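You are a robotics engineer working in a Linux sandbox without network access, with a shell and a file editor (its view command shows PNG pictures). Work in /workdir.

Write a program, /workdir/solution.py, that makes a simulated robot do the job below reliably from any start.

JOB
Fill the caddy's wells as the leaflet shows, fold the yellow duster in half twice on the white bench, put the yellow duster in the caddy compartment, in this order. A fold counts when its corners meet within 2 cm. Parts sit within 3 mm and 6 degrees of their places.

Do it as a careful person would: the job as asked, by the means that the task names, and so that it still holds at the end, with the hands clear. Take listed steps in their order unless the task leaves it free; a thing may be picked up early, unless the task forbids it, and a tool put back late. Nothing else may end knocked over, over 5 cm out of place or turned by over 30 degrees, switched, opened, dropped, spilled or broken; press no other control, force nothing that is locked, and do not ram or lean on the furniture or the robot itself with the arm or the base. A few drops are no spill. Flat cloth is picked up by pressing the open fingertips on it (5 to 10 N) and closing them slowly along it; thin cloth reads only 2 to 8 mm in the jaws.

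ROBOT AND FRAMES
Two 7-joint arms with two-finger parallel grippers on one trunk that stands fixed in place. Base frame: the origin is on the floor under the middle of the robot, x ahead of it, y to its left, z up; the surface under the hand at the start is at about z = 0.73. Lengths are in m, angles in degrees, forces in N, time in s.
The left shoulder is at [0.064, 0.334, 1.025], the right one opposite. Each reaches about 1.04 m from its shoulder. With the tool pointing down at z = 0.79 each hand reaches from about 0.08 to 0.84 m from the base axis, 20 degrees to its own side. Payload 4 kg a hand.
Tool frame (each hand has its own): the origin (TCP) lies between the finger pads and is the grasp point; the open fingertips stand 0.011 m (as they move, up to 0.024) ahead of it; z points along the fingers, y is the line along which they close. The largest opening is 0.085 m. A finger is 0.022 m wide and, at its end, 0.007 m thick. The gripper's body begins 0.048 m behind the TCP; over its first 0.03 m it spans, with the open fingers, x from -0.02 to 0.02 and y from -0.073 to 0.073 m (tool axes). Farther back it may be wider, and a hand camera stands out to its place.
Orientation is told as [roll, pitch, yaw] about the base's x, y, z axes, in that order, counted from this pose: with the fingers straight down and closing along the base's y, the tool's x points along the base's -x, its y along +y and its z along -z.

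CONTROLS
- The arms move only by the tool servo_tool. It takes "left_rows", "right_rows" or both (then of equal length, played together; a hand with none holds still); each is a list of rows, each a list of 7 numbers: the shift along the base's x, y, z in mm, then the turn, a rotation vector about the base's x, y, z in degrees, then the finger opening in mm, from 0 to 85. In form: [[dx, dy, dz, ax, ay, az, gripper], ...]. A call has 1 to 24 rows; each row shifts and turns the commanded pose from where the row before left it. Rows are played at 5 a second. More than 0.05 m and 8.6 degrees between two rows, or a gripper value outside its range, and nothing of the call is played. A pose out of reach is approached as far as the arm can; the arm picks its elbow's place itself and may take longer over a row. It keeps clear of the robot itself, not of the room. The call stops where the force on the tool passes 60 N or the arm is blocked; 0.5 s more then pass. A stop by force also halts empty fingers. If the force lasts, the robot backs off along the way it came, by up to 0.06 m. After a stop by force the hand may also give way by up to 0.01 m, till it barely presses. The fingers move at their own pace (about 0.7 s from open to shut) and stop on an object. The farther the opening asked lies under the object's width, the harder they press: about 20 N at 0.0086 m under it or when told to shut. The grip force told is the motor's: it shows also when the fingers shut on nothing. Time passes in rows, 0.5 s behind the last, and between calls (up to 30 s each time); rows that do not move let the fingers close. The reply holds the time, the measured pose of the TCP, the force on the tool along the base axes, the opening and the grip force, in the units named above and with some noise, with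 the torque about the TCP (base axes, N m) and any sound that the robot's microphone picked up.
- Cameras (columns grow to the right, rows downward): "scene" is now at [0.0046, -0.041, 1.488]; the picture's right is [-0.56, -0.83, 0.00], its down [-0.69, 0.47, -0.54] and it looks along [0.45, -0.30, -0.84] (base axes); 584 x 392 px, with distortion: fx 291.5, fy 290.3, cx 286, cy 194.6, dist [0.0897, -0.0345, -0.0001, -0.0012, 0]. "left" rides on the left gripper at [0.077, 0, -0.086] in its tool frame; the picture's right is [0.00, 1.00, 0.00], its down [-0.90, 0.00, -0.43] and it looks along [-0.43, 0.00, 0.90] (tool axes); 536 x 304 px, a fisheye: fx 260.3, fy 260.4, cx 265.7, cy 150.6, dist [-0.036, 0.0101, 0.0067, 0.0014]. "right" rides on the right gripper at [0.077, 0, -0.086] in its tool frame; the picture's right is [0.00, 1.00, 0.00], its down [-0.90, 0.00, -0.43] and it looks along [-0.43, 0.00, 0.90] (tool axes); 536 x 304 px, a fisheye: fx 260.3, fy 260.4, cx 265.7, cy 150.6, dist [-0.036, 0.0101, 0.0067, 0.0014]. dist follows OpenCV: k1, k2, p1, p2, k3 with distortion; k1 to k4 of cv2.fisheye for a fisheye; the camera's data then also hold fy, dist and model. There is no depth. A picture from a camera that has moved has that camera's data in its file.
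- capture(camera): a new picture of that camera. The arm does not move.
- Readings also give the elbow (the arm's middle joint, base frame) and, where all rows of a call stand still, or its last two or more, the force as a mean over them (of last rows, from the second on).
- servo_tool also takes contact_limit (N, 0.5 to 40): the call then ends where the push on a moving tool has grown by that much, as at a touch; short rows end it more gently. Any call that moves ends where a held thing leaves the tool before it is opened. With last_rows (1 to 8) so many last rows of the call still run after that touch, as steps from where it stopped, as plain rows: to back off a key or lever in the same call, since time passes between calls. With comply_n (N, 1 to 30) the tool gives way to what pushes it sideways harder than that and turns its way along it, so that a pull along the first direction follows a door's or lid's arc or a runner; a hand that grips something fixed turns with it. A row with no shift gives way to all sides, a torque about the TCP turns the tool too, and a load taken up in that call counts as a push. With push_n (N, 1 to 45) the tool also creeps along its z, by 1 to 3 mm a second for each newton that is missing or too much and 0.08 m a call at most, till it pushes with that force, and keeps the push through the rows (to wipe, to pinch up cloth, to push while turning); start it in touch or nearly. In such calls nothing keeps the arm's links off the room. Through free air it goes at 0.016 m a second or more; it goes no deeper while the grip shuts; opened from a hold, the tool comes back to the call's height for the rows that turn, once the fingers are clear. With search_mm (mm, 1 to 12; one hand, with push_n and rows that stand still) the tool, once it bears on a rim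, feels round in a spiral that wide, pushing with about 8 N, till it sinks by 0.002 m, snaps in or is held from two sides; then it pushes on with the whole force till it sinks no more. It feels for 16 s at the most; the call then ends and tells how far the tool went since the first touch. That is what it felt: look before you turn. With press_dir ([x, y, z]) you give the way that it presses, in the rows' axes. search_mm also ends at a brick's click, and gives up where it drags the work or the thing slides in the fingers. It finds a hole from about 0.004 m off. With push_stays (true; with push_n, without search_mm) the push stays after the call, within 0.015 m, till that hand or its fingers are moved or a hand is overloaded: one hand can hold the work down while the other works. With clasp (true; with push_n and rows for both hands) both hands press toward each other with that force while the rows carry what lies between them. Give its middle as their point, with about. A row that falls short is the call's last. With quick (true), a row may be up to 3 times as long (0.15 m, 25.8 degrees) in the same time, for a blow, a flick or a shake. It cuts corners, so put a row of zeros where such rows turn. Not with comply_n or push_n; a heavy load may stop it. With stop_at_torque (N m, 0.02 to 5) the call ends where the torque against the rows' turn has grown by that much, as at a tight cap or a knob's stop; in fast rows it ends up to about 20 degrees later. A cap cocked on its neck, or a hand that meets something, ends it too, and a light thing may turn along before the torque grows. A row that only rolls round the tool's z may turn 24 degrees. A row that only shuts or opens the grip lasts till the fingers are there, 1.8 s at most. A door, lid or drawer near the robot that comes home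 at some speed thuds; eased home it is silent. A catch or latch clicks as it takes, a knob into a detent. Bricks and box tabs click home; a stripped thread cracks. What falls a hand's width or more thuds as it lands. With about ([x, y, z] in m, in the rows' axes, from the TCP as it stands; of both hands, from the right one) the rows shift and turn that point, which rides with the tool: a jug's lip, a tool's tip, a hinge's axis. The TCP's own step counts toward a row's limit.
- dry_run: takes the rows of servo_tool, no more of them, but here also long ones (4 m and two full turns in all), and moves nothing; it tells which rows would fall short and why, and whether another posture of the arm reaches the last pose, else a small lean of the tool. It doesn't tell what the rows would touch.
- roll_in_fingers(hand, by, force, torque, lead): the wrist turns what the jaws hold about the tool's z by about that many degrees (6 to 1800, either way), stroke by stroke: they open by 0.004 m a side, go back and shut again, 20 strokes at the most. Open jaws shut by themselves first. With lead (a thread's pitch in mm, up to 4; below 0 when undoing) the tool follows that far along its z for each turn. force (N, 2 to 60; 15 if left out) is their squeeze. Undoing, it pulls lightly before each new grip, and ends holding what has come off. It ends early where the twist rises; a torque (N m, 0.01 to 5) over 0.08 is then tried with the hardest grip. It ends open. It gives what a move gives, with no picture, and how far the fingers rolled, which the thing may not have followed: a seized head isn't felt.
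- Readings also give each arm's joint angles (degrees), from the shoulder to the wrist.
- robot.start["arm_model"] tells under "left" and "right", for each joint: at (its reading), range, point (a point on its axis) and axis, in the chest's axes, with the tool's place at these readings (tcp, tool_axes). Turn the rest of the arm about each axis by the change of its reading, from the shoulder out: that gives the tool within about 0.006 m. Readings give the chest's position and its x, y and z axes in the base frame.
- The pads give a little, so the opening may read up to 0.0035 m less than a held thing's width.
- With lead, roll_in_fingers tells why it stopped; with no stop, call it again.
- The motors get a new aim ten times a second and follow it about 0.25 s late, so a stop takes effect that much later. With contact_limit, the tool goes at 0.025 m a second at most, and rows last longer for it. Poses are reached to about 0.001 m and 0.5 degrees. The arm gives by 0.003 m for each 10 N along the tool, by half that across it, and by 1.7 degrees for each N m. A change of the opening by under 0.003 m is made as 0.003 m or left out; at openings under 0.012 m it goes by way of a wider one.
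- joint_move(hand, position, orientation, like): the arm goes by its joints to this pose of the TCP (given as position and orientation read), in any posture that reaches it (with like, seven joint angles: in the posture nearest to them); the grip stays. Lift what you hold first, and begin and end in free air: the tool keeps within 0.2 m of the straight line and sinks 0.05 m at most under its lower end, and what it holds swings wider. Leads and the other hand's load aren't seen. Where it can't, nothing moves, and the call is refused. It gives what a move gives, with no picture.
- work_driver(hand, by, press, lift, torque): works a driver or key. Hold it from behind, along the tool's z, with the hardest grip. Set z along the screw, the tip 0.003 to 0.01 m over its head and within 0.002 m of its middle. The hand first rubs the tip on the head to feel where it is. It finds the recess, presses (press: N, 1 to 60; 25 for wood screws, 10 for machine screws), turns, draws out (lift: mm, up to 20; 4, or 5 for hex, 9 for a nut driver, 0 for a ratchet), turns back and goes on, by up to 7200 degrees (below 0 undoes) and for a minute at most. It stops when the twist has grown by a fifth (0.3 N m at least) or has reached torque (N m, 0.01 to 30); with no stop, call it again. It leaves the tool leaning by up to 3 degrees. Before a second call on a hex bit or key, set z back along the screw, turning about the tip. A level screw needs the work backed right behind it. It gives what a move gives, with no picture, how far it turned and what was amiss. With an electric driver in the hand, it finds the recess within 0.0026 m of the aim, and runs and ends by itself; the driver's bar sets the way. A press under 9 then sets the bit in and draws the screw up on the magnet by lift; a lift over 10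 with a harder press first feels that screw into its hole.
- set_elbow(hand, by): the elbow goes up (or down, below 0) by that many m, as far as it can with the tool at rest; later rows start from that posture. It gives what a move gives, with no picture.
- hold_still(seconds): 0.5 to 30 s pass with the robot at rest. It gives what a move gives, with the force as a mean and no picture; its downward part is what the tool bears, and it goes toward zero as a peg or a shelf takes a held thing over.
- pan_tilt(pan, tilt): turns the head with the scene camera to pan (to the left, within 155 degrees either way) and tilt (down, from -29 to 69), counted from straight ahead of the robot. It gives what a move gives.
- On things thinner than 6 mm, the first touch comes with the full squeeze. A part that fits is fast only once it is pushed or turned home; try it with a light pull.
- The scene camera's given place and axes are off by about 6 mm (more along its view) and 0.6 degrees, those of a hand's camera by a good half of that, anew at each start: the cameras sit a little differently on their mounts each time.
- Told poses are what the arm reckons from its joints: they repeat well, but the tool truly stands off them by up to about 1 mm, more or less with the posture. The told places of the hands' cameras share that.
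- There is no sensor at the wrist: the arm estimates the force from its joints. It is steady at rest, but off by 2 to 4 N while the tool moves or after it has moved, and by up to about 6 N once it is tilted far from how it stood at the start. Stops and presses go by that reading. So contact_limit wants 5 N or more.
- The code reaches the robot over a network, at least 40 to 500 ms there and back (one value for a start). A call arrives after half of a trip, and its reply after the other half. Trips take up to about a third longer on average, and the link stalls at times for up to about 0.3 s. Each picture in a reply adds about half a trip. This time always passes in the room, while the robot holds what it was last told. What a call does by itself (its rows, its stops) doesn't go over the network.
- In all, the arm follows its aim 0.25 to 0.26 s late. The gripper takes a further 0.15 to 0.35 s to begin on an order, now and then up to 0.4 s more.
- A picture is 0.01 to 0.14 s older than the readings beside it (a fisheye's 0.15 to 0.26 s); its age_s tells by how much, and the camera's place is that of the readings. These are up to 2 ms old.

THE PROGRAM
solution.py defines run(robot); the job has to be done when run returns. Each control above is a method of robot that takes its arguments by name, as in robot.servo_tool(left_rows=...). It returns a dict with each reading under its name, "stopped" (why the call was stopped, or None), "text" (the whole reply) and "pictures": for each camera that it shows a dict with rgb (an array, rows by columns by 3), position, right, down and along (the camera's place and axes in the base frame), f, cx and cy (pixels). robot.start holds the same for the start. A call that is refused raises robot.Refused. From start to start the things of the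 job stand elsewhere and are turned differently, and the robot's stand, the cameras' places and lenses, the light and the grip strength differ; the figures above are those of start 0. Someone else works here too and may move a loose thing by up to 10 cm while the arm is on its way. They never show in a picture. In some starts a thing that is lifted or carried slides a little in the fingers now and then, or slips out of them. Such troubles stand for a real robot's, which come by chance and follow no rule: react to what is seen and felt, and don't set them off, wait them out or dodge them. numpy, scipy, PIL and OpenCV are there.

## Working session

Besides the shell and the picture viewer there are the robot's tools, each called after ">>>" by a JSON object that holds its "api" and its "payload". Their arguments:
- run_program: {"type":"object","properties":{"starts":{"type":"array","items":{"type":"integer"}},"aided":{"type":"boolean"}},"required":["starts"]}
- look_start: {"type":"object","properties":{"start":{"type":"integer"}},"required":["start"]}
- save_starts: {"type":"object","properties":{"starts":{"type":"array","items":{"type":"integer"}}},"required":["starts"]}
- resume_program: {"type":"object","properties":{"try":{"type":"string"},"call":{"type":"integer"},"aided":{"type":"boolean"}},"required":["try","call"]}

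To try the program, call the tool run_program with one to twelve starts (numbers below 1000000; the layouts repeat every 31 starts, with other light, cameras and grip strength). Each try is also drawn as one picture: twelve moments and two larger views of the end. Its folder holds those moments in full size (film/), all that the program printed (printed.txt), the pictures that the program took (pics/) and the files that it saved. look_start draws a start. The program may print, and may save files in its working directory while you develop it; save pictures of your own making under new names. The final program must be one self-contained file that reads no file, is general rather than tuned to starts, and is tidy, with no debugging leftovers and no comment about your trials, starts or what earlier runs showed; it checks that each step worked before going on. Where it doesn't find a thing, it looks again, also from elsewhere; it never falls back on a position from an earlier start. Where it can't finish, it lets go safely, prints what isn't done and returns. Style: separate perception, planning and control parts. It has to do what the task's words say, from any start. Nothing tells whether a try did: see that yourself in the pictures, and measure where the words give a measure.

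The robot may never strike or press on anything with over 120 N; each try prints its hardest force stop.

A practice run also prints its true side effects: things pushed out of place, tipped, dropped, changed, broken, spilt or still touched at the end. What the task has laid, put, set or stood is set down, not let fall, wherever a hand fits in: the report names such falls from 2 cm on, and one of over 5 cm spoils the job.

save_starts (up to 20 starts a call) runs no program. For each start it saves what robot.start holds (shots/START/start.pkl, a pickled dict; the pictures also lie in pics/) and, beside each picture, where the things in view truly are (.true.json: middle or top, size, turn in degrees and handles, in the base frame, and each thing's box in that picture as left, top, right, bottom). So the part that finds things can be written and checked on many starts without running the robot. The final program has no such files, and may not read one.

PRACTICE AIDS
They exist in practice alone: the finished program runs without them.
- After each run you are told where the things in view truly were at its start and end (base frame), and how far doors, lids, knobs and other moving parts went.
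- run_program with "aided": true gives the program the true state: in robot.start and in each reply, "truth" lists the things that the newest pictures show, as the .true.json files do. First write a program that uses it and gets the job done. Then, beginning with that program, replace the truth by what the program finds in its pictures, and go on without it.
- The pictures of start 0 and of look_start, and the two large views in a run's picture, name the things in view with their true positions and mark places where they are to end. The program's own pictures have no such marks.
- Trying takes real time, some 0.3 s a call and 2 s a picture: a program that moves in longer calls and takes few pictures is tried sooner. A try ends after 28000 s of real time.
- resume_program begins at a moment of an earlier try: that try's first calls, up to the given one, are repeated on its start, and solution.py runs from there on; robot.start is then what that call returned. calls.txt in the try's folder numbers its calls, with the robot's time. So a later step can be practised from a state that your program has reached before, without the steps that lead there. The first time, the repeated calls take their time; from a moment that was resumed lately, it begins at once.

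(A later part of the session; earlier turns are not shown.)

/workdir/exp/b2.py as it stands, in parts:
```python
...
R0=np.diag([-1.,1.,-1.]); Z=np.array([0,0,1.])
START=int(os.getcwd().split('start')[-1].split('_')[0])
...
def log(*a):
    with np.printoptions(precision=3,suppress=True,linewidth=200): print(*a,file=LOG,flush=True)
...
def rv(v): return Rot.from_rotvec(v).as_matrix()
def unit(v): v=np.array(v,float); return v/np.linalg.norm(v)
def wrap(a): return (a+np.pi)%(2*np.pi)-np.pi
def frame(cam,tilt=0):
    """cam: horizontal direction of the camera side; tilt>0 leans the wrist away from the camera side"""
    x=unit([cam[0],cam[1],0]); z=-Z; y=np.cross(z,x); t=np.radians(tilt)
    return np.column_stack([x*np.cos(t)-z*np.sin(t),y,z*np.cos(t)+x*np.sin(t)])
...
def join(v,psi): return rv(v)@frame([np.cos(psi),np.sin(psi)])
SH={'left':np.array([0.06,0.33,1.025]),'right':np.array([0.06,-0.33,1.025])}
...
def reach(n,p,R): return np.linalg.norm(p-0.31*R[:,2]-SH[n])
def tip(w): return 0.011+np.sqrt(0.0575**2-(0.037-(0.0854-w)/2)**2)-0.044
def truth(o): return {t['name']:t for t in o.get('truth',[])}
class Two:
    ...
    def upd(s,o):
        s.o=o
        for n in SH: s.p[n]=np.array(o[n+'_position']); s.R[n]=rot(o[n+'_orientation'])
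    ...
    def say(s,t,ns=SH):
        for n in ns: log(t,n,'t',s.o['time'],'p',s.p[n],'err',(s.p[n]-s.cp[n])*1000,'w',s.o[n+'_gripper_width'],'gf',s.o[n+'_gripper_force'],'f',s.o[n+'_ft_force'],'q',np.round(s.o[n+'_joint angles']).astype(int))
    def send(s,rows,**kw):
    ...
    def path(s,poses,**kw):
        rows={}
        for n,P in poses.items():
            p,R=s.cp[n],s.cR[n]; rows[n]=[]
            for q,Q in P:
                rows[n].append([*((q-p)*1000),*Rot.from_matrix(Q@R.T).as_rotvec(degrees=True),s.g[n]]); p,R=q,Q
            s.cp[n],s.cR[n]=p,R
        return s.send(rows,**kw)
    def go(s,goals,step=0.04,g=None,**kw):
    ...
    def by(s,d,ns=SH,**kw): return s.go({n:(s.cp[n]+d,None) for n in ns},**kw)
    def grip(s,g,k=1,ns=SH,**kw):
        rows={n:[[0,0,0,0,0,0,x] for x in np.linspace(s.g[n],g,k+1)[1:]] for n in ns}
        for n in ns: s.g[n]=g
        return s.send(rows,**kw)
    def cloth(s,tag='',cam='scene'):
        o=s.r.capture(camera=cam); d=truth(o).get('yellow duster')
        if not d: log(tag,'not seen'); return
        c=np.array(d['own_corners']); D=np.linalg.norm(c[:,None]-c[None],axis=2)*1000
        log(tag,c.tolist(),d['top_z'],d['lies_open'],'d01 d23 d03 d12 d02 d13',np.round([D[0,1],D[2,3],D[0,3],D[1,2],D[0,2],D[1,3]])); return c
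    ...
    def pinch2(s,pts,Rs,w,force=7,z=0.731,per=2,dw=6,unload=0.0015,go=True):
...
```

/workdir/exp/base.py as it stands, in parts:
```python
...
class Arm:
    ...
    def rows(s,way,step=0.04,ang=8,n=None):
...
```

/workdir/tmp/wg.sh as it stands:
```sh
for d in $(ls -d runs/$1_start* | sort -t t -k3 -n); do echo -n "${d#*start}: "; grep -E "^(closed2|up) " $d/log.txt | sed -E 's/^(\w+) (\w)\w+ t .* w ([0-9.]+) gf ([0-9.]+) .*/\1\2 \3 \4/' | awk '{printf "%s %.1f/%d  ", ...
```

View /workdir/tmp/m.png

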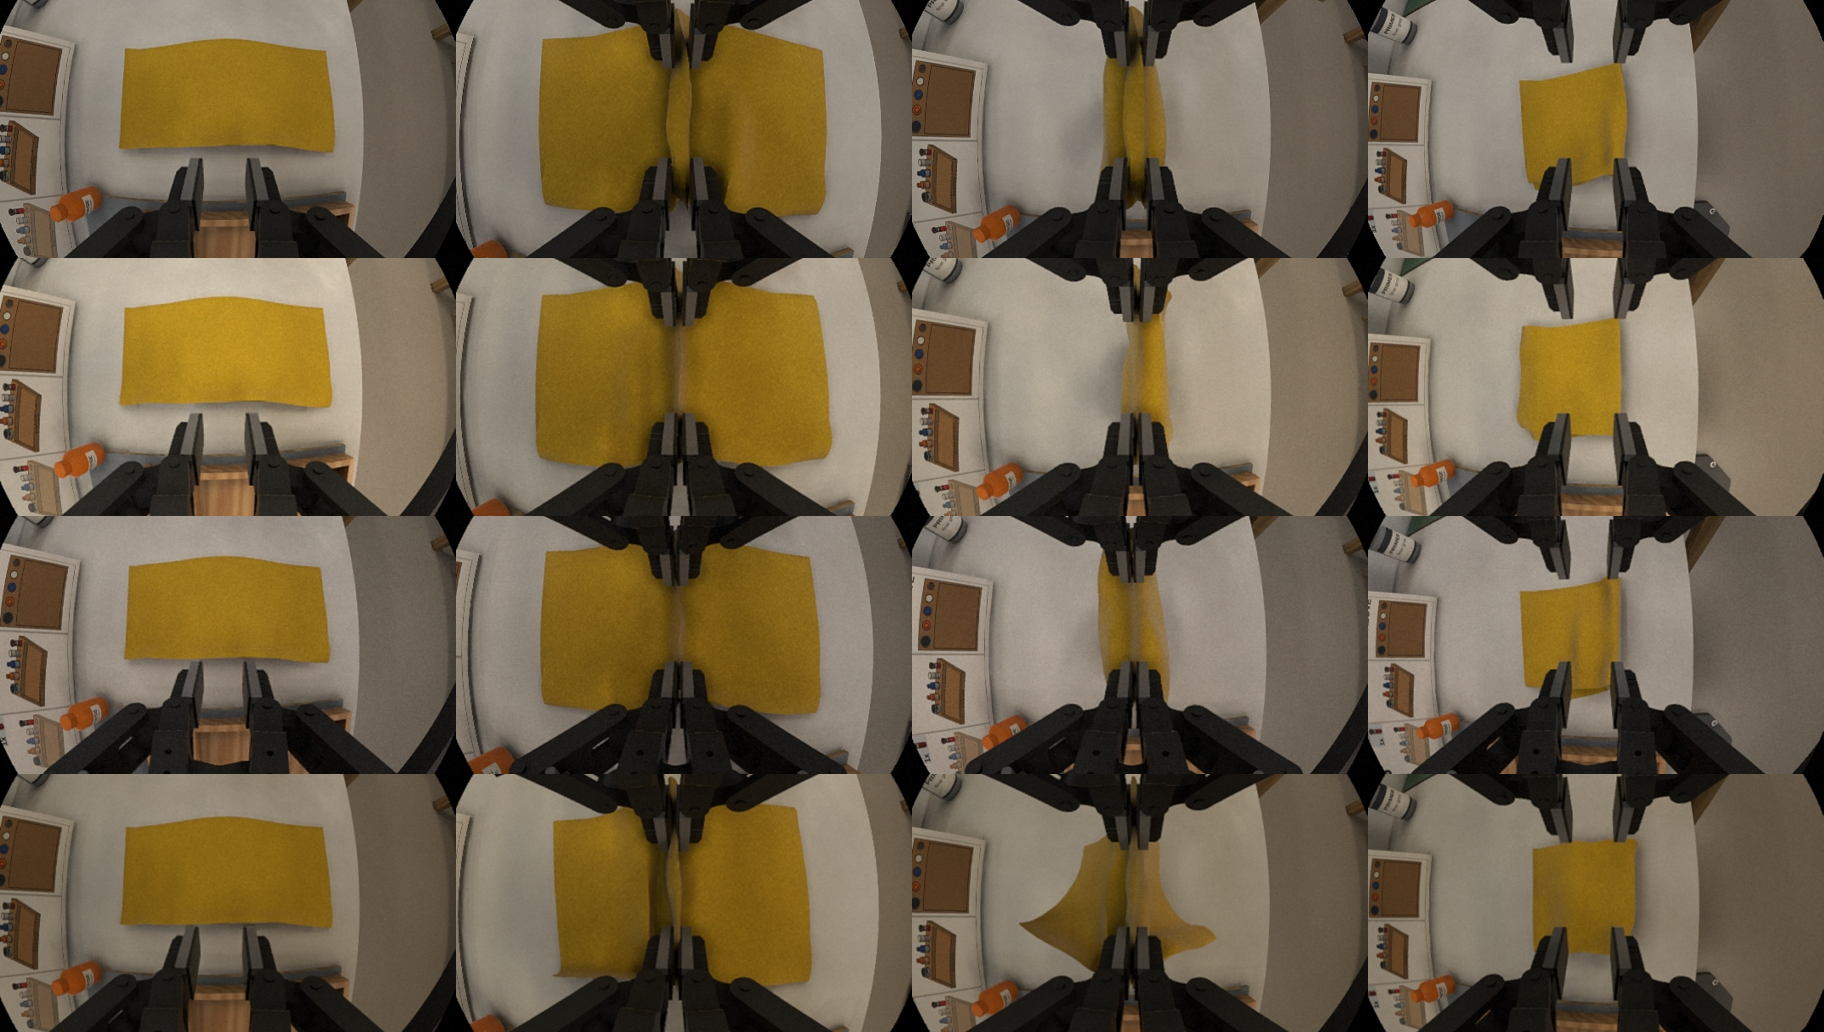

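```bash
cd /workdir && cat >> exp/b2.py <<'EOF'
    def firm(s,ns=SH):
        """waits until the fingers have stopped"""
        for i in range(6):
            w0={n:s.o[n+'_gripper_width'] for n in ns}; s.upd(s.r.hold_still(seconds=1.0))
            if all(abs(s.o[n+'_gripper_width']-w0[n])<0.0003 for n in ns): break
        s.say('firm',ns)
class Ridge:
    def __init__(s,T,spread=0.002):
        s.T=T; s.R0={n:T.cR[n].copy() for n in SH}; s.k0={n:T.cp[n]+s.R0[n][:,2]*0.02 for n in SH}; s.m=(s.k0['left']+s.k0['right'])/2
        s.st=np.array([s.m[0],s.m[1],0,0,0,0,0.]); s.sp=spread
    def at(s,v):
        x,y,z,a,lx,ly,sp=v; T=rv(Z*a); out={}
        for n in SH:
            k=np.array([x,y,s.m[2]+z])+T@(s.k0[n]-s.m+unit(s.k0[n]-s.m)*sp); R=rv(np.cross(Z,[lx,ly,0]))@T@s.R0[n]
            d=SH[n]-k; d[2]=0; ax=np.cross(Z,unit(d))
            for e in np.arange(0,50,0.5):
                Q=rv(ax*np.radians(e))@R
                if reach(n,k-Q[:,2]*0.02,Q)<0.715: break
            out[n]=(k-Q[:,2]*0.02,Q)
        return out
    def via(s,*W,step=0.012):
        L=[]
        for w in W:
            v=s.st.copy()
            if 'xy' in w: v[:2]=w['xy'][:2]
            if 'z' in w: v[2]=w['z']
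            if 'a' in w: v[3]=w['a']
            if 'lean' in w: v[4:6]=w['lean'][:2]
            v[6]=w.get('sp',s.sp); d=v-s.st
            k=int(max(np.linalg.norm(d[:3])/w.get('step',step),np.degrees(np.linalg.norm(d[3:6]))/4,0))+1
            L+=[s.at(s.st+d*t) for t in np.arange(1,k+1)/k]; s.st=v
        return s.T.path({n:[l[n] for l in L] for n in SH})
EOF
cat > exp/e7.py <<'EOF'
def run(robot):
    T=Two(robot); tr=truth(robot.start); b=tr['white bench']; a=np.radians(b['yaw']+90)
    fw=np.array([np.cos(a),np.sin(a),0]); lf=np.cross(Z,fw); B=lambda x,y:np.array(b['top'])+fw*x+lf*y
    def rel(tag,c):
        c=(c-np.array(b['top']))@np.array([fw,lf,Z]).T*1000; D=np.linalg.norm(c[:,None]-c[None],axis=2)
        log('REL',tag,' '.join('(%d %d %d)'%tuple(np.round(x)) for x in c),'max',round(D.max()))
    c=np.array(tr['yellow duster']['own_corners'])
    i=START//31
    w,F=40,5; ins=0.012
    w2,F2,il,ir=[(44,7,14,14),(76,7,18,16),(40,5,18,14)][i%3]
    log('variant',w,F,w2,F2,il,ir)
    pl,pr=(c[0]+c[3])/2,(c[1]+c[2])/2; e=unit(pr-pl)
    Rs={'left':frame(e,15),'right':frame(e,10)}
    pts={'left':pl+e*ins,'right':pr-e*ins}
    T.go({n:(np.r_[pts[n][:2],0.93],Rs[n]) for n in SH})
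    T.pinch2(pts,Rs,w,F); T.firm()
    turn=wrap(np.arctan2(-fw[1],-fw[0])-np.arctan2(e[1],e[0]))
    G=Ridge(T); G.via(dict(z=0.02,step=0.004),dict(z=0.13)); G.via(dict(xy=B(-0.13,-0.25),a=turn))
    G.via(dict(xy=B(-0.13,-0.17),z=0.085),dict(xy=B(-0.13,-0.05),z=0.006,lean=lf*0.26))
    T.grip(25,3); T.by(Z*0.1,step=0.02); c=T.cloth('fold1'); rel('fold1',c)
    hem=c.mean(0); u=unit((c[0]+c[3])-(c[1]+c[2])); e=np.cross(u,Z)
    pts={'left':hem-e*(0.119-il/1000),'right':hem-e*ir/1000}
    Rs={'left':frame(e,27),'right':frame(e,-12)}
    T.go({n:(np.r_[(pts[n]+e*(0.03 if n=='right' else -0.03))[:2],0.87],Rs[n]) for n in SH})
    T.pinch2(pts,Rs,w2,F2,z=0.733); T.firm(); rel('pinched',T.cloth('pinched2','left'))
    G=Ridge(T); G.via(dict(z=0.02,step=0.004),dict(z=0.135)); T.say('up'); robot.hold_still(seconds=1); rel('hang',T.cloth('hang','left'))
    L=0.105 if w2<50 else 0.09; y=-0.11; O=np.zeros(3)
    for name,W in dict(
        old=[dict(xy=B(-0.05,y),z=0.12),dict(xy=B(-0.2,y),z=0.008,lean=-u*0.17)],
        shal=[dict(xy=B(0.0,y),z=L+0.015),dict(xy=B(-0.12,y),z=L-0.025),dict(xy=B(-0.23,y),z=0.008,lean=-u*0.17)],
        shalrev=[dict(xy=B(-0.23,y),z=L+0.015),dict(xy=B(-0.11,y),z=L-0.025),dict(xy=B(0,y),z=0.008,lean=u*0.17)],
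        lean=[dict(xy=B(0.0,y),z=L+0.015,lean=-u*0.6),dict(xy=B(-0.12,y),z=L-0.025),dict(xy=B(-0.23,y),z=0.008)],
        leanrev=[dict(xy=B(0.0,y),z=L+0.015,lean=u*0.0),dict(xy=B(-0.12,y),z=L-0.025,step=0.04),dict(xy=B(-0.23,y),z=0.008,step=0.04)],
        edge=[dict(xy=B(-0.34,y),z=L+0.015),dict(z=0.05),dict(xy=B(-0.2,y),z=0.04),dict(xy=B(-0.13,y),z=0.008,lean=u*0.17)],
        ).items():
        G.via(dict(z=0.135,lean=O),step=0.02); G.via(dict(W[0],z=0.135),step=0.02); robot.hold_still(seconds=0.5)
        G.via(*W); rel(name,T.cloth(name,'left'))
    T.grip(25,3); T.by(Z*0.1,step=0.02); rel('end',T.cloth('fold2','left'))
EOF
cat exp/b2.py exp/e7.py > solution.py
```

```text
(no output)
```

>>> {"api": "run_program", "payload": {"starts": [8,39,70,101,132,163], "aided": true}}

```text
start 8: the program crashed; ended at 41 s after 11 calls; force stops 0; side effects: duster is still touched; picture: runs/011_start8/film.png
truly, at the start (base frame, m): wooden caddy middle [0.442, 0.046, 0.752], turned -43.0 degrees; green wax pot middle [0.493, 0.245, 0.761], turned 19.0 degrees; orange polish bottle middle [0.665, 0.098, 0.777], turned -71.0 degrees; blue polish bottle middle [0.572, 0.162, 0.777], turned 158.0 degrees; white swab tube middle [0.482, 0.335, 0.764], turned 97.0 degrees; red buffing brush middle [0.431, 0.304, 0.766], turned -33.0 degrees; yellow duster middle [0.684, -0.133, 0.73], its own corners [[0.501, -0.131, 0.731], [0.674, -0.31, 0.731], [0.857, -0.137, 0.731], [0.684, 0.041, 0.731]], 100% lying open; white bench top [0.653, 0.049, 0.73], turned -45.0 degrees; caddy compartment top [0.424, 0.027, 0.745], turned -43.0 degrees; polishing project board middle [0.471, 0.077, 0.734], turned -43.0 degrees; polishing kit leaflet middle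 [0.766, 0.204, 0.863], turned -45.0 degrees
truly, at the end (base frame, m): wooden caddy middle [0.442, 0.046, 0.752], turned -43.0 degrees; green wax pot middle [0.493, 0.245, 0.761], turned 19.0 degrees; orange polish bottle middle [0.665, 0.098, 0.777], turned -71.0 degrees; blue polish bottle middle [0.572, 0.162, 0.777], turned 158.0 degrees; white swab tube middle [0.482, 0.335, 0.764], turned 97.0 degrees; red buffing brush middle [0.431, 0.304, 0.766], turned -33.0 degrees; yellow duster middle [0.682, -0.136, 0.733], its own corners [[0.512, -0.124, 0.731], [0.689, -0.301, 0.731], [0.844, -0.148, 0.731], [0.667, 0.027, 0.731]], 92% lying open; white bench top [0.653, 0.049, 0.73], turned -45.0 degrees; caddy compartment top [0.424, 0.027, 0.745], turned -43.0 degrees; polishing project board middle [0.471, 0.077, 0.734], turned -43.0 degrees; polishing kit leaflet middle [0.766, 0.204, 0.863], turned -45.0 degrees; primer can middle [1.021, -0.007, 0.809], turned -60.0 degrees; silicone tub middle [1.134, -0.149, 0.78], turned -31.0 degrees
Traceback (most recent call last):
  File "solution.py", line 176, in run
    G=Ridge(T); G.via(dict(z=0.02,step=0.004),dict(z=0.13)); G.via(dict(xy=B(-0.13,-0.25),a=turn))
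                                                             ~~~~~^^^^^^^^^^^^^^^^^^^^^^^^^^^^^^^^
  File "solution.py", line 158, in via
    return s.T.path({n:[l[n] for l in L] for n in SH})
           ~~~~~~~~^^^^^^^^^^^^^^^^^^^^^^^^^^^^^^^^^^^
  File "solution.py", line 55, in path
    return s.send(rows,**kw)
           ~~~~~~^^^^^^^^^^^
  File "solution.py", line 40, in send
    o=s.r.servo_tool(**{n+'_rows':[[float(x) for x in r] for r in R[i:i+24]] for n,R in rows.items()},**kw); s.upd(o)
Refused: row 1 steps farther than a row can; nothing moved

start 39: the program ran to its end; ended at 145 s after 65 calls; force stops 0; side effects: none; picture: runs/011_start39/film.png
truly, at the start (base frame, m): wooden caddy middle [0.442, 0.046, 0.752], turned -43.0 degrees; green wax pot middle [0.493, 0.245, 0.761], turned 19.0 degrees; orange polish bottle middle [0.665, 0.098, 0.777], turned -71.0 degrees; blue polish bottle middle [0.572, 0.162, 0.777], turned 158.0 degrees; white swab tube middle [0.482, 0.335, 0.764], turned 97.0 degrees; red buffing brush middle [0.431, 0.304, 0.766], turned -33.0 degrees; yellow duster middle [0.684, -0.133, 0.73], its own corners [[0.501, -0.131, 0.731], [0.674, -0.31, 0.731], [0.857, -0.137, 0.731], [0.684, 0.041, 0.731]], 100% lying open; white bench top [0.653, 0.049, 0.73], turned -45.0 degrees; caddy compartment top [0.424, 0.027, 0.745], turned -43.0 degrees; polishing kit leaflet middle [0.766, 0.204, 0.863], turned -45.0 degrees; polishing project board middle [0.471, 0.077, 0.734], turned -43.0 degrees; door lever middle [0.503, 0.66, 1.021], turned to -0.0 degrees (shut 0.0, open 40.0)
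truly, at the end (base frame, m): wooden caddy middle [0.442, 0.046, 0.752], turned -43.0 degrees; green wax pot middle [0.493, 0.245, 0.761], turned 19.0 degrees; orange polish bottle middle [0.665, 0.098, 0.777], turned -71.0 degrees; blue polish bottle middle [0.572, 0.162, 0.777], turned 158.0 degrees; white swab tube middle [0.482, 0.335, 0.764], turned 97.0 degrees; red buffing brush middle [0.431, 0.304, 0.766], turned -33.0 degrees; yellow duster middle [0.611, -0.144, 0.734], its own corners [[0.577, -0.228, 0.731], [0.61, -0.225, 0.731], [0.611, -0.225, 0.732], [0.608, -0.219, 0.731]], 29% lying open; white bench top [0.653, 0.049, 0.73], turned -45.0 degrees; caddy compartment top [0.424, 0.027, 0.745], turned -43.0 degrees; polishing project board middle [0.471, 0.077, 0.734], turned -43.0 degrees; polishing kit leaflet middle [0.766, 0.204, 0.863], turned -45.0 degrees; primer can middle [1.021, -0.007, 0.809], turned -60.0 degrees
truly, parts that move: door lever turns from 0 (shut) to 40 (open) degrees: -0 at the start, -0 to -0 on the way, -0 at the end

start 70: the program ran to its end; ended at 160 s after 61 calls; force stops 0; side effects: none; picture: runs/011_start70/film.png
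truly, at the start (base frame, m): wooden caddy middle [0.442, 0.046, 0.752], turned -43.0 degrees; green wax pot middle [0.493, 0.245, 0.761], turned 19.0 degrees; orange polish bottle middle [0.665, 0.098, 0.777], turned -71.0 degrees; blue polish bottle middle [0.572, 0.162, 0.777], turned 158.0 degrees; white swab tube middle [0.482, 0.335, 0.764], turned 97.0 degrees; red buffing brush middle [0.431, 0.304, 0.766], turned -33.0 degrees; yellow duster middle [0.684, -0.133, 0.73], its own corners [[0.501, -0.131, 0.731], [0.674, -0.31, 0.731], [0.857, -0.137, 0.731], [0.684, 0.041, 0.731]], 100% lying open; white bench top [0.653, 0.049, 0.73], turned -45.0 degrees; caddy compartment top [0.424, 0.027, 0.745], turned -43.0 degrees; polishing kit leaflet middle [0.766, 0.204, 0.863], turned -45.0 degrees; polishing project board middle [0.471, 0.077, 0.734], turned -43.0 degrees; door lever middle [0.503, 0.66, 1.021], turned to -0.0 degrees (shut 0.0, open 40.0)
truly, at the end (base frame, m): wooden caddy middle [0.442, 0.046, 0.752], turned -43.0 degrees; green wax pot middle [0.493, 0.245, 0.761], turned 19.0 degrees; orange polish bottle middle [0.665, 0.098, 0.777], turned -71.0 degrees; blue polish bottle middle [0.572, 0.162, 0.777], turned 158.0 degrees; white swab tube middle [0.482, 0.335, 0.764], turned 97.0 degrees; red buffing brush middle [0.431, 0.304, 0.766], turned -33.0 degrees; yellow duster middle [0.602, -0.163, 0.734], its own corners [[0.618, -0.253, 0.731], [0.606, -0.246, 0.731], [0.605, -0.241, 0.733], [0.621, -0.237, 0.731]], 28% lying open; white bench top [0.653, 0.049, 0.73], turned -45.0 degrees; caddy compartment top [0.424, 0.027, 0.745], turned -43.0 degrees; polishing project board middle [0.471, 0.077, 0.734], turned -43.0 degrees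; polishing kit leaflet middle [0.766, 0.204, 0.863], turned -45.0 degrees; primer can middle [1.021, -0.007, 0.809], turned -60.0 degrees
truly, parts that move: door lever turns from 0 (shut) to 40 (open) degrees: -0 at the start, -0 to -0 on the way, -0 at the end

start 101: the program ran to its end; ended at 154 s after 61 calls; force stops 0; side effects: none; picture: runs/011_start101/film.png
truly, at the start (base frame, m): wooden caddy middle [0.442, 0.046, 0.752], turned -43.0 degrees; green wax pot middle [0.493, 0.245, 0.761], turned 19.0 degrees; orange polish bottle middle [0.665, 0.098, 0.777], turned -71.0 degrees; blue polish bottle middle [0.572, 0.162, 0.777], turned 158.0 degrees; white swab tube middle [0.482, 0.335, 0.764], turned 97.0 degrees; red buffing brush middle [0.431, 0.304, 0.766], turned -33.0 degrees; yellow duster middle [0.684, -0.133, 0.73], its own corners [[0.501, -0.131, 0.731], [0.674, -0.31, 0.731], [0.857, -0.137, 0.731], [0.684, 0.041, 0.731]], 100% lying open; white bench top [0.653, 0.049, 0.73], turned -45.0 degrees; caddy compartment top [0.424, 0.027, 0.745], turned -43.0 degrees; polishing project board middle [0.471, 0.077, 0.734], turned -43.0 degrees; polishing kit leaflet middle [0.766, 0.204, 0.863], turned -45.0 degrees; door lever middle [0.503, 0.66, 1.021], turned to -0.0 degrees (shut 0.0, open 40.0)
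truly, at the end (base frame, m): wooden caddy middle [0.442, 0.046, 0.752], turned -43.0 degrees; green wax pot middle [0.493, 0.245, 0.761], turned 19.0 degrees; orange polish bottle middle [0.665, 0.098, 0.777], turned -71.0 degrees; blue polish bottle middle [0.572, 0.162, 0.777], turned 158.0 degrees; white swab tube middle [0.482, 0.335, 0.764], turned 97.0 degrees; red buffing brush middle [0.431, 0.304, 0.766], turned -33.0 degrees; yellow duster middle [0.604, -0.152, 0.734], its own corners [[0.603, -0.238, 0.731], [0.603, -0.237, 0.732], [0.601, -0.234, 0.733], [0.608, -0.227, 0.731]], 27% lying open; white bench top [0.653, 0.049, 0.73], turned -45.0 degrees; caddy compartment top [0.424, 0.027, 0.745], turned -43.0 degrees; polishing project board middle [0.471, 0.077, 0.734], turned -43.0 degrees; polishing kit leaflet middle [0.766, 0.204, 0.863], turned -45.0 degrees; primer can middle [1.021, -0.007, 0.809], turned -60.0 degrees
truly, parts that move: door lever turns from 0 (shut) to 40 (open) degrees: -0 at the start, -0 to -0 on the way, -0 at the end

start 132: the program ran to its end; ended at 155 s after 65 calls; force stops 0; side effects: none; picture: runs/011_start132/film.png
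truly, at the start (base frame, m): wooden caddy middle [0.442, 0.046, 0.752], turned -43.0 degrees; green wax pot middle [0.493, 0.245, 0.761], turned 19.0 degrees; orange polish bottle middle [0.665, 0.098, 0.777], turned -71.0 degrees; blue polish bottle middle [0.572, 0.162, 0.777], turned 158.0 degrees; white swab tube middle [0.482, 0.335, 0.764], turned 97.0 degrees; red buffing brush middle [0.431, 0.304, 0.766], turned -33.0 degrees; yellow duster middle [0.684, -0.133, 0.73], its own corners [[0.501, -0.131, 0.731], [0.674, -0.31, 0.731], [0.857, -0.137, 0.731], [0.684, 0.041, 0.731]], 100% lying open; white bench top [0.653, 0.049, 0.73], turned -45.0 degrees; caddy compartment top [0.424, 0.027, 0.745], turned -43.0 degrees; polishing project board middle [0.471, 0.077, 0.734], turned -43.0 degrees; polishing kit leaflet middle [0.766, 0.204, 0.863], turned -45.0 degrees; door lever middle [0.502, 0.66, 1.021], turned to -0.0 degrees (shut 0.0, open 40.0)
truly, at the end (base frame, m): wooden caddy middle [0.442, 0.046, 0.752], turned -43.0 degrees; green wax pot middle [0.493, 0.245, 0.761], turned 19.0 degrees; orange polish bottle middle [0.665, 0.098, 0.777], turned -71.0 degrees; blue polish bottle middle [0.572, 0.162, 0.777], turned 158.0 degrees; white swab tube middle [0.482, 0.335, 0.764], turned 97.0 degrees; red buffing brush middle [0.431, 0.304, 0.766], turned -33.0 degrees; yellow duster middle [0.612, -0.139, 0.739], its own corners [[0.599, -0.213, 0.731], [0.607, -0.225, 0.731], [0.608, -0.229, 0.731], [0.607, -0.204, 0.73]], 27% lying open; white bench top [0.653, 0.049, 0.73], turned -45.0 degrees; caddy compartment top [0.424, 0.027, 0.745], turned -43.0 degrees; polishing project board middle [0.471, 0.077, 0.734], turned -43.0 degrees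; polishing kit leaflet middle [0.766, 0.204, 0.863], turned -45.0 degrees; primer can middle [1.021, -0.007, 0.809], turned -60.0 degrees
truly, parts that move: door lever turns from 0 (shut) to 40 (open) degrees: -0 at the start, -0 to -0 on the way, -0 at the end

start 163: the program ran to its end; ended at 148 s after 61 calls; force stops 0; side effects: none; picture: runs/011_start163/film.png
truly, at the start (base frame, m): wooden caddy middle [0.442, 0.046, 0.752], turned -43.0 degrees; green wax pot middle [0.493, 0.245, 0.761], turned 19.0 degrees; orange polish bottle middle [0.665, 0.098, 0.777], turned -71.0 degrees; blue polish bottle middle [0.572, 0.162, 0.777], turned 158.0 degrees; white swab tube middle [0.482, 0.335, 0.764], turned 97.0 degrees; red buffing brush middle [0.431, 0.304, 0.766], turned -33.0 degrees; yellow duster middle [0.684, -0.133, 0.73], its own corners [[0.501, -0.131, 0.731], [0.674, -0.31, 0.731], [0.857, -0.137, 0.731], [0.684, 0.041, 0.731]], 100% lying open; white bench top [0.653, 0.049, 0.73], turned -45.0 degrees; caddy compartment top [0.424, 0.027, 0.745], turned -43.0 degrees; polishing kit leaflet middle [0.766, 0.204, 0.863], turned -45.0 degrees; polishing project board middle [0.471, 0.077, 0.734], turned -43.0 degrees; door lever middle [0.503, 0.66, 1.021], turned to -0.0 degrees (shut 0.0, open 40.0)
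truly, at the end (base frame, m): wooden caddy middle [0.442, 0.046, 0.752], turned -43.0 degrees; green wax pot middle [0.493, 0.245, 0.761], turned 19.0 degrees; orange polish bottle middle [0.665, 0.098, 0.777], turned -71.0 degrees; blue polish bottle middle [0.572, 0.162, 0.777], turned 158.0 degrees; white swab tube middle [0.482, 0.335, 0.764], turned 97.0 degrees; red buffing brush middle [0.431, 0.304, 0.766], turned -33.0 degrees; yellow duster middle [0.57, -0.153, 0.737], its own corners [[0.437, -0.148, 0.733], [0.476, -0.188, 0.751], [0.63, -0.233, 0.731], [0.612, -0.235, 0.732]], 39% lying open; white bench top [0.653, 0.049, 0.73], turned -45.0 degrees; caddy compartment top [0.424, 0.027, 0.745], turned -43.0 degrees; polishing project board middle [0.471, 0.077, 0.734], turned -43.0 degrees; polishing kit leaflet middle [0.766, 0.204, 0.863], turned -45.0 degrees; primer can middle [1.021, -0.007, 0.809], turned -60.0 degrees
truly, parts that move: door lever turns from 0 (shut) to 40 (open) degrees: -0 at the start, -0 to -0 on the way, -0 at the end
```

```bash
cd /workdir; for d in runs/011_start{8,39,70,101,132,163}; do echo $d; grep -hE "^(variant|REL|SHORT|stopped)" $d/log.txt | cut -c1-130;  grep -E "^(firm|up) " $d/log.txt | sed -E 's/^(\w+) (\w)\w+ t .* w ([0-9.]+) gf ([0-9.]+) .*/\1\2 \3 \4/' | awk '{printf "%s %.1f/%d  ", $1, $2*1000, $3}'; echo; done
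```

```text
runs/011_start8
variant 40 5 44 7 14 14
stopped stopped in row 5 (left hand): the held thing left the tool; the commanded pose is now the measured one
firml 5.6/4  firmr 2.0/19  
runs/011_start39
variant 40 5 76 7 18 16
REL fold1 (9 -156 1) (-240 -158 1) (-245 -160 1) (3 -157 1) max 254
REL pinched (3 -129 1) (-211 -156 1) (-211 -156 2) (-26 -148 1) max 215
REL hang (-107 -127 10) (-113 -147 40) (-134 -148 41) (-106 -147 40) max 46
REL old (-78 -134 1) (-111 -141 1) (-122 -147 1) (-106 -154 1) max 46
REL shal (-107 -136 1) (-139 -149 1) (-148 -153 1) (-135 -155 1) max 45
REL shalrev (-116 -146 1) (-91 -166 1) (-90 -166 2) (-87 -161 1) max 33
REL lean (-106 -141 2) (-137 -161 1) (-141 -163 1) (-132 -158 1) max 41
REL leanrev (-110 -144 2) (-146 -163 2) (-152 -163 1) (-136 -158 1) max 47
REL edge (-250 -142 1) (-224 -163 1) (-223 -164 2) (-221 -158 1) max 34
REL end (-250 -142 1) (-224 -163 1) (-223 -164 2) (-221 -158 1) max 34
firml 2.3/4  firmr 2.0/32  firml 5.6/4  firmr 2.6/17  upl 2.3/36  upr 2.6/17  
runs/011_start70
variant 40 5 40 5 18 14
REL fold1 (8 -158 1) (-243 -159 1) (-245 -158 1) (2 -158 2) max 253
REL pinched (-13 -173 1) (-224 -162 1) (-225 -158 1) (-21 -170 2) max 212
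REL hang (-106 -164 24) (-134 -161 28) (-138 -159 32) (-104 -159 37) max 34
REL old (-91 -182 1) (-102 -171 1) (-107 -173 1) (-100 -173 3) max 19
REL shal (-123 -187 2) (-133 -177 1) (-140 -177 1) (-130 -177 3) max 20
REL shalrev (-100 -185 1) (-105 -173 1) (-102 -167 3) (-79 -180 1) max 27
REL lean (-122 -189 2) (-126 -175 1) (-133 -175 1) (-134 -178 4) max 17
REL leanrev (-123 -191 1) (-134 -180 1) (-141 -180 1) (-127 -173 3) max 22
REL edge (-239 -182 1) (-240 -170 1) (-238 -165 3) (-225 -174 1) max 18
REL end (-238 -189 1) (-242 -175 1) (-239 -171 3) (-225 -180 1) max 18
firml 4.0/13  firmr 2.1/41  firml 1.5/41  firmr 3.2/4  upl 1.5/40  upr 2.5/41  
runs/011_start101
variant 40 5 44 7 14 14
REL fold1 (7 -160 1) (-243 -158 1) (-245 -159 2) (1 -157 2) max 252
REL pinched (-15 -162 1) (-226 -156 1) (-225 -156 2) (-28 -160 2) max 211
REL hang (-101 -153 22) (-153 -150 29) (-151 -155 40) (-103 -149 33) max 53
REL old (-95 -170 6) (-110 -157 4) (-119 -173 11) (-99 -164 9) max 25
REL shal (-122 -168 10) (-128 -149 7) (-136 -167 6) (-127 -161 12) max 19
REL shalrev (-104 -173 1) (-103 -173 2) (-103 -170 3) (-91 -168 1) max 14
REL lean (-118 -168 1) (-120 -154 1) (-128 -156 1) (-126 -161 3) max 15
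REL leanrev (-124 -170 2) (-130 -158 2) (-135 -156 1) (-129 -161 3) max 18
REL edge (-239 -168 1) (-238 -168 2) (-237 -163 3) (-227 -163 1) max 13
REL end (-238 -168 1) (-238 -167 2) (-237 -163 3) (-227 -163 1) max 12
firml 2.3/5  firmr 2.1/34  firml 2.3/35  firmr 3.1/34  upl 2.3/34  upr 3.1/34  
runs/011_start132
variant 40 5 76 7 18 16
REL fold1 (11 -157 1) (-238 -158 1) (-243 -157 1) (4 -157 1) max 255
REL pinched (-20 -154 1) (-206 -158 1) (-207 -158 1) (-39 -152 3) max 187
REL hang (-61 -148 54) (-136 -146 41) (-138 -149 44) (-70 -145 66) max 78
REL old (-107 -165 1) (-121 -127 4) (-133 -151 5) (-119 -163 3) max 41
REL shal (-138 -159 1) (-148 -141 1) (-152 -155 1) (-146 -159 2) max 21
REL shalrev (12 -170 1) (-83 -165 1) (-83 -169 1) (6 -165 2) max 96
REL lean (-139 -156 2) (-140 -157 2) (-144 -161 1) (-147 -156 3) max 9
REL leanrev (-142 -152 2) (-148 -147 1) (-153 -153 1) (-148 -153 3) max 11
REL edge (-222 -146 1) (-225 -160 1) (-221 -163 1) (-211 -145 0) max 21
REL end (-223 -147 1) (-226 -161 1) (-228 -165 1) (-211 -146 0) max 25
firml 2.2/27  firmr 2.9/3  firml 2.9/30  firmr 6.8/4  upl 2.9/31  upr 2.9/31  
runs/011_start163
variant 40 5 40 5 18 14
REL fold1 (4 -154 1) (-245 -161 1) (-249 -161 2) (-2 -155 1) max 253
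REL pinched (8 -136 1) (-233 -161 1) (-229 -163 1) (-16 -151 1) max 242
REL hang (-68 -41 1) (-168 -121 1) (-158 -179 67) (-108 -141 26) max 177
REL old (-100 -18 1) (-170 -103 0) (-163 -191 1) (-93 -132 1) max 184
REL shal (-159 13 13) (-105 -76 1) (-192 -191 1) (-122 -146 1) max 207
REL shalrev (-152 12 1) (-162 -33 1) (-59 -185 1) (-87 -168 2) max 218
REL lean (-71 9 1) (-118 -66 1) (-169 -187 1) (-121 -151 1) max 219
REL leanrev (-78 10 1) (-129 -65 1) (-194 -191 1) (-129 -157 1) max 232
REL edge (-293 13 3) (-293 -43 20) (-215 -182 1) (-230 -172 2) max 210
REL end (-292 13 3) (-293 -42 21) (-216 -183 1) (-230 -172 2) max 211
firml 2.1/37  firmr 2.1/37  firml 5.3/6  firmr 1.6/37  upl 1.6/37  upr 1.6/37  
```

```bash
cd /workdir && python3 - <<'EOF'
s=open('exp/b2.py').read()
add='''    def pinch3(s,pts,Rs,w,force=7,z=0.731,per=2,wend=18,raise_=0.003):
        goal={}; ns=list(pts)
        for n in pts:
            R=Rs[n]; low=np.array([0.011*np.sign(-R[2,0]) if abs(R[2,0])>0.03 else 0,0,tip(w/1000)])
            goal[n]=np.array([pts[n][0],pts[n][1],z])-R@low
        s.go({n:(goal[n]+Z*0.04,Rs[n]) for n in pts},g=w); s.grip(w,2,ns)
        s.go({n:(goal[n]+Z*0.003,Rs[n]) for n in pts},step=0.012); s.grip(w,2,ns)
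        if force:
            s.grip(w,6,ns,push_n=force,press_dir=[0,0,-1]); s.say('pressed',pts)
        ws=np.linspace(w,wend,int(round((w-wend)/7))+1)[1:]; rows={n:[] for n in ns}; pw=w
        for x in ws:
            for n in ns:
                d=-s.R[n][:,2]*(tip(x/1000)-tip(pw/1000))*1000/per
                rows[n]+=[[d[0],d[1],d[2],0,0,0,x]]*per
            pw=x
        for n in ns:
            rows[n]+=[[0,0,0,0,0,0,wend]]*2+[[0,0,raise_*500 if force else 0,0,0,0,wend]]*2+[[0,0,0,0,0,0,0]]*4; s.g[n]=0
            s.cp[n]=s.cp[n]+np.sum(rows[n],0)[:3]/1000
        s.send(rows); s.firm(ns)
    def firm('''
s=s.replace("    def firm(",add,1); open('exp/b2.py','w').write(s)
EOF
cat > exp/e8.py <<'EOF'
def run(robot):
  try: run2(robot)
  except Exception as x: log('EXC',repr(x))
def run2(robot):
    T=Two(robot); tr=truth(robot.start); b=tr['white bench']; a=np.radians(b['yaw']+90)
    fw=np.array([np.cos(a),np.sin(a),0]); lf=np.cross(Z,fw); B=lambda x,y:np.array(b['top'])+fw*x+lf*y
    def rel(tag,c):
        c=(c-np.array(b['top']))@np.array([fw,lf,Z]).T*1000; D=np.linalg.norm(c[:,None]-c[None],axis=2)
        log('REL',tag,' '.join('(%d %d %d)'%tuple(np.round(x)) for x in c),'max',round(D.max()))
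    c=np.array(tr['yellow duster']['own_corners'])
    i=START//31
    w,F=46,7; ins=0.012
    w2,lift,tl,F2,ir=[(46,0.03,0,0,25),(46,0.05,0,0,25),(46,0.04,15,0,20),(76,0.03,0,0,25),(46,0.03,0,4,18),(76,0.03,15,0,20)][i%6]; il=14
    log('variant',w2,lift,tl,F2,ir)
    pl,pr=(c[0]+c[3])/2,(c[1]+c[2])/2; e=unit(pr-pl)
    Rs={'left':frame(e,15),'right':frame(e,10)}
    pts={'left':pl+e*ins,'right':pr-e*ins}
    T.go({n:(np.r_[pts[n][:2],0.93],Rs[n]) for n in SH})
    T.pinch3(pts,Rs,w,F)
    turn=wrap(np.arctan2(-fw[1],-fw[0])-np.arctan2(e[1],e[0]))
    G=Ridge(T); G.via(dict(z=0.02,step=0.004),dict(z=0.13)); G.via(dict(xy=B(-0.13,-0.25),a=turn))
    G.via(dict(xy=B(-0.13,-0.17),z=0.085),dict(xy=B(-0.13,-0.05),z=0.004,lean=lf*0.26))
    T.grip(25,3); T.by(Z*0.1,step=0.02); c=T.cloth('fold1'); rel('fold1',c)
    hem=c.mean(0); u=unit((c[0]+c[3])-(c[1]+c[2])); e=np.cross(u,Z)
    pts={'left':hem-e*(0.119-il/1000),'right':hem-e*ir/1000}
    Rs={'left':frame(e,25-tl*0.6),'right':frame(e,-15)}
    T.go({'left':(np.r_[(pts['left']-e*0.03)[:2],0.87],Rs['left']),'right':(np.r_[(hem+e*0.05)[:2],0.79],frame(e,-35))},g=60)
    T.pinch3({'left':pts['left']},Rs,w2,7,z=0.733); rel('pinched',T.cloth('pinched2','right'))
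    k=T.cp['left']+T.cR['left'][:,2]*0.015; Q=rv(np.cross(e,Z)*np.radians(tl))@T.cR['left']
    T.go({'left':(k+Z*lift-Q[:,2]*0.015+e*lift**2/0.2,Q)},step=0.005); robot.hold_still(seconds=0.5); rel('lifted',T.cloth('lifted','right')); robot.capture(camera='left')
    T.pinch3({'right':pts['right']},Rs,50,F2,z=0.731); rel('pinchedR',T.cloth('pinched2','right'))
    kl=T.cp['left']+T.cR['left'][:,2]*0.02; kr=T.cp['right']+T.cR['right'][:,2]*0.02
    span=np.linalg.norm(kl-kr); kr2=kl+e*span; Qr=rv(np.cross(e,Z)*np.arcsin((kl-kr)[2]/span)*0.0)@T.cR['right']
    T.go({'right':(kr2-Qr[:,2]*0.02,Qr)},step=0.005); T.say('up')
    G=Ridge(T); G.m[2]-=0; z0=lift
    G.via(dict(z=0.135-z0)); robot.hold_still(seconds=1); rel('hang',T.cloth('hang','right'))
    L=(0.105 if w2<50 else 0.095)-z0; y=-0.11
    G.via(dict(xy=B(0.0,y),lean=-u*0.6),dict(z=L+0.015),dict(xy=B(-0.12,y),z=L-0.025),dict(xy=B(-0.23,y),z=0.008-z0)); rel('down',T.cloth('down','left'))
    T.grip(25,3); T.by(Z*0.1,step=0.02); rel('end',T.cloth('fold2','left'))
EOF
cat exp/b2.py exp/e8.py > solution.py
cat > tmp/rel.sh <<'EOF'
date; for d in $(ls -d runs/$1_start* | sed 's/.*start//' | sort -n); do d=runs/$1_start$d; echo ${d#*start} $(grep -h ^variant $d/log.txt); grep -hE "^(REL|SHORT|stopped|EXC)" $d/log.txt | sed 's/REL/ /' | cut -c1-130;  grep -E "^(firm|up) " $d/log.txt | sed -E 's/^(\w+) (\w)\w+ t .* w ([0-9.]+) gf ([0-9.]+) .*/\1\2 \3 \4/' | awk '{printf "%s %.1f/%d  ", $1, $2*1000, $3}'; echo; done
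EOF
```

```text
(no output)
```

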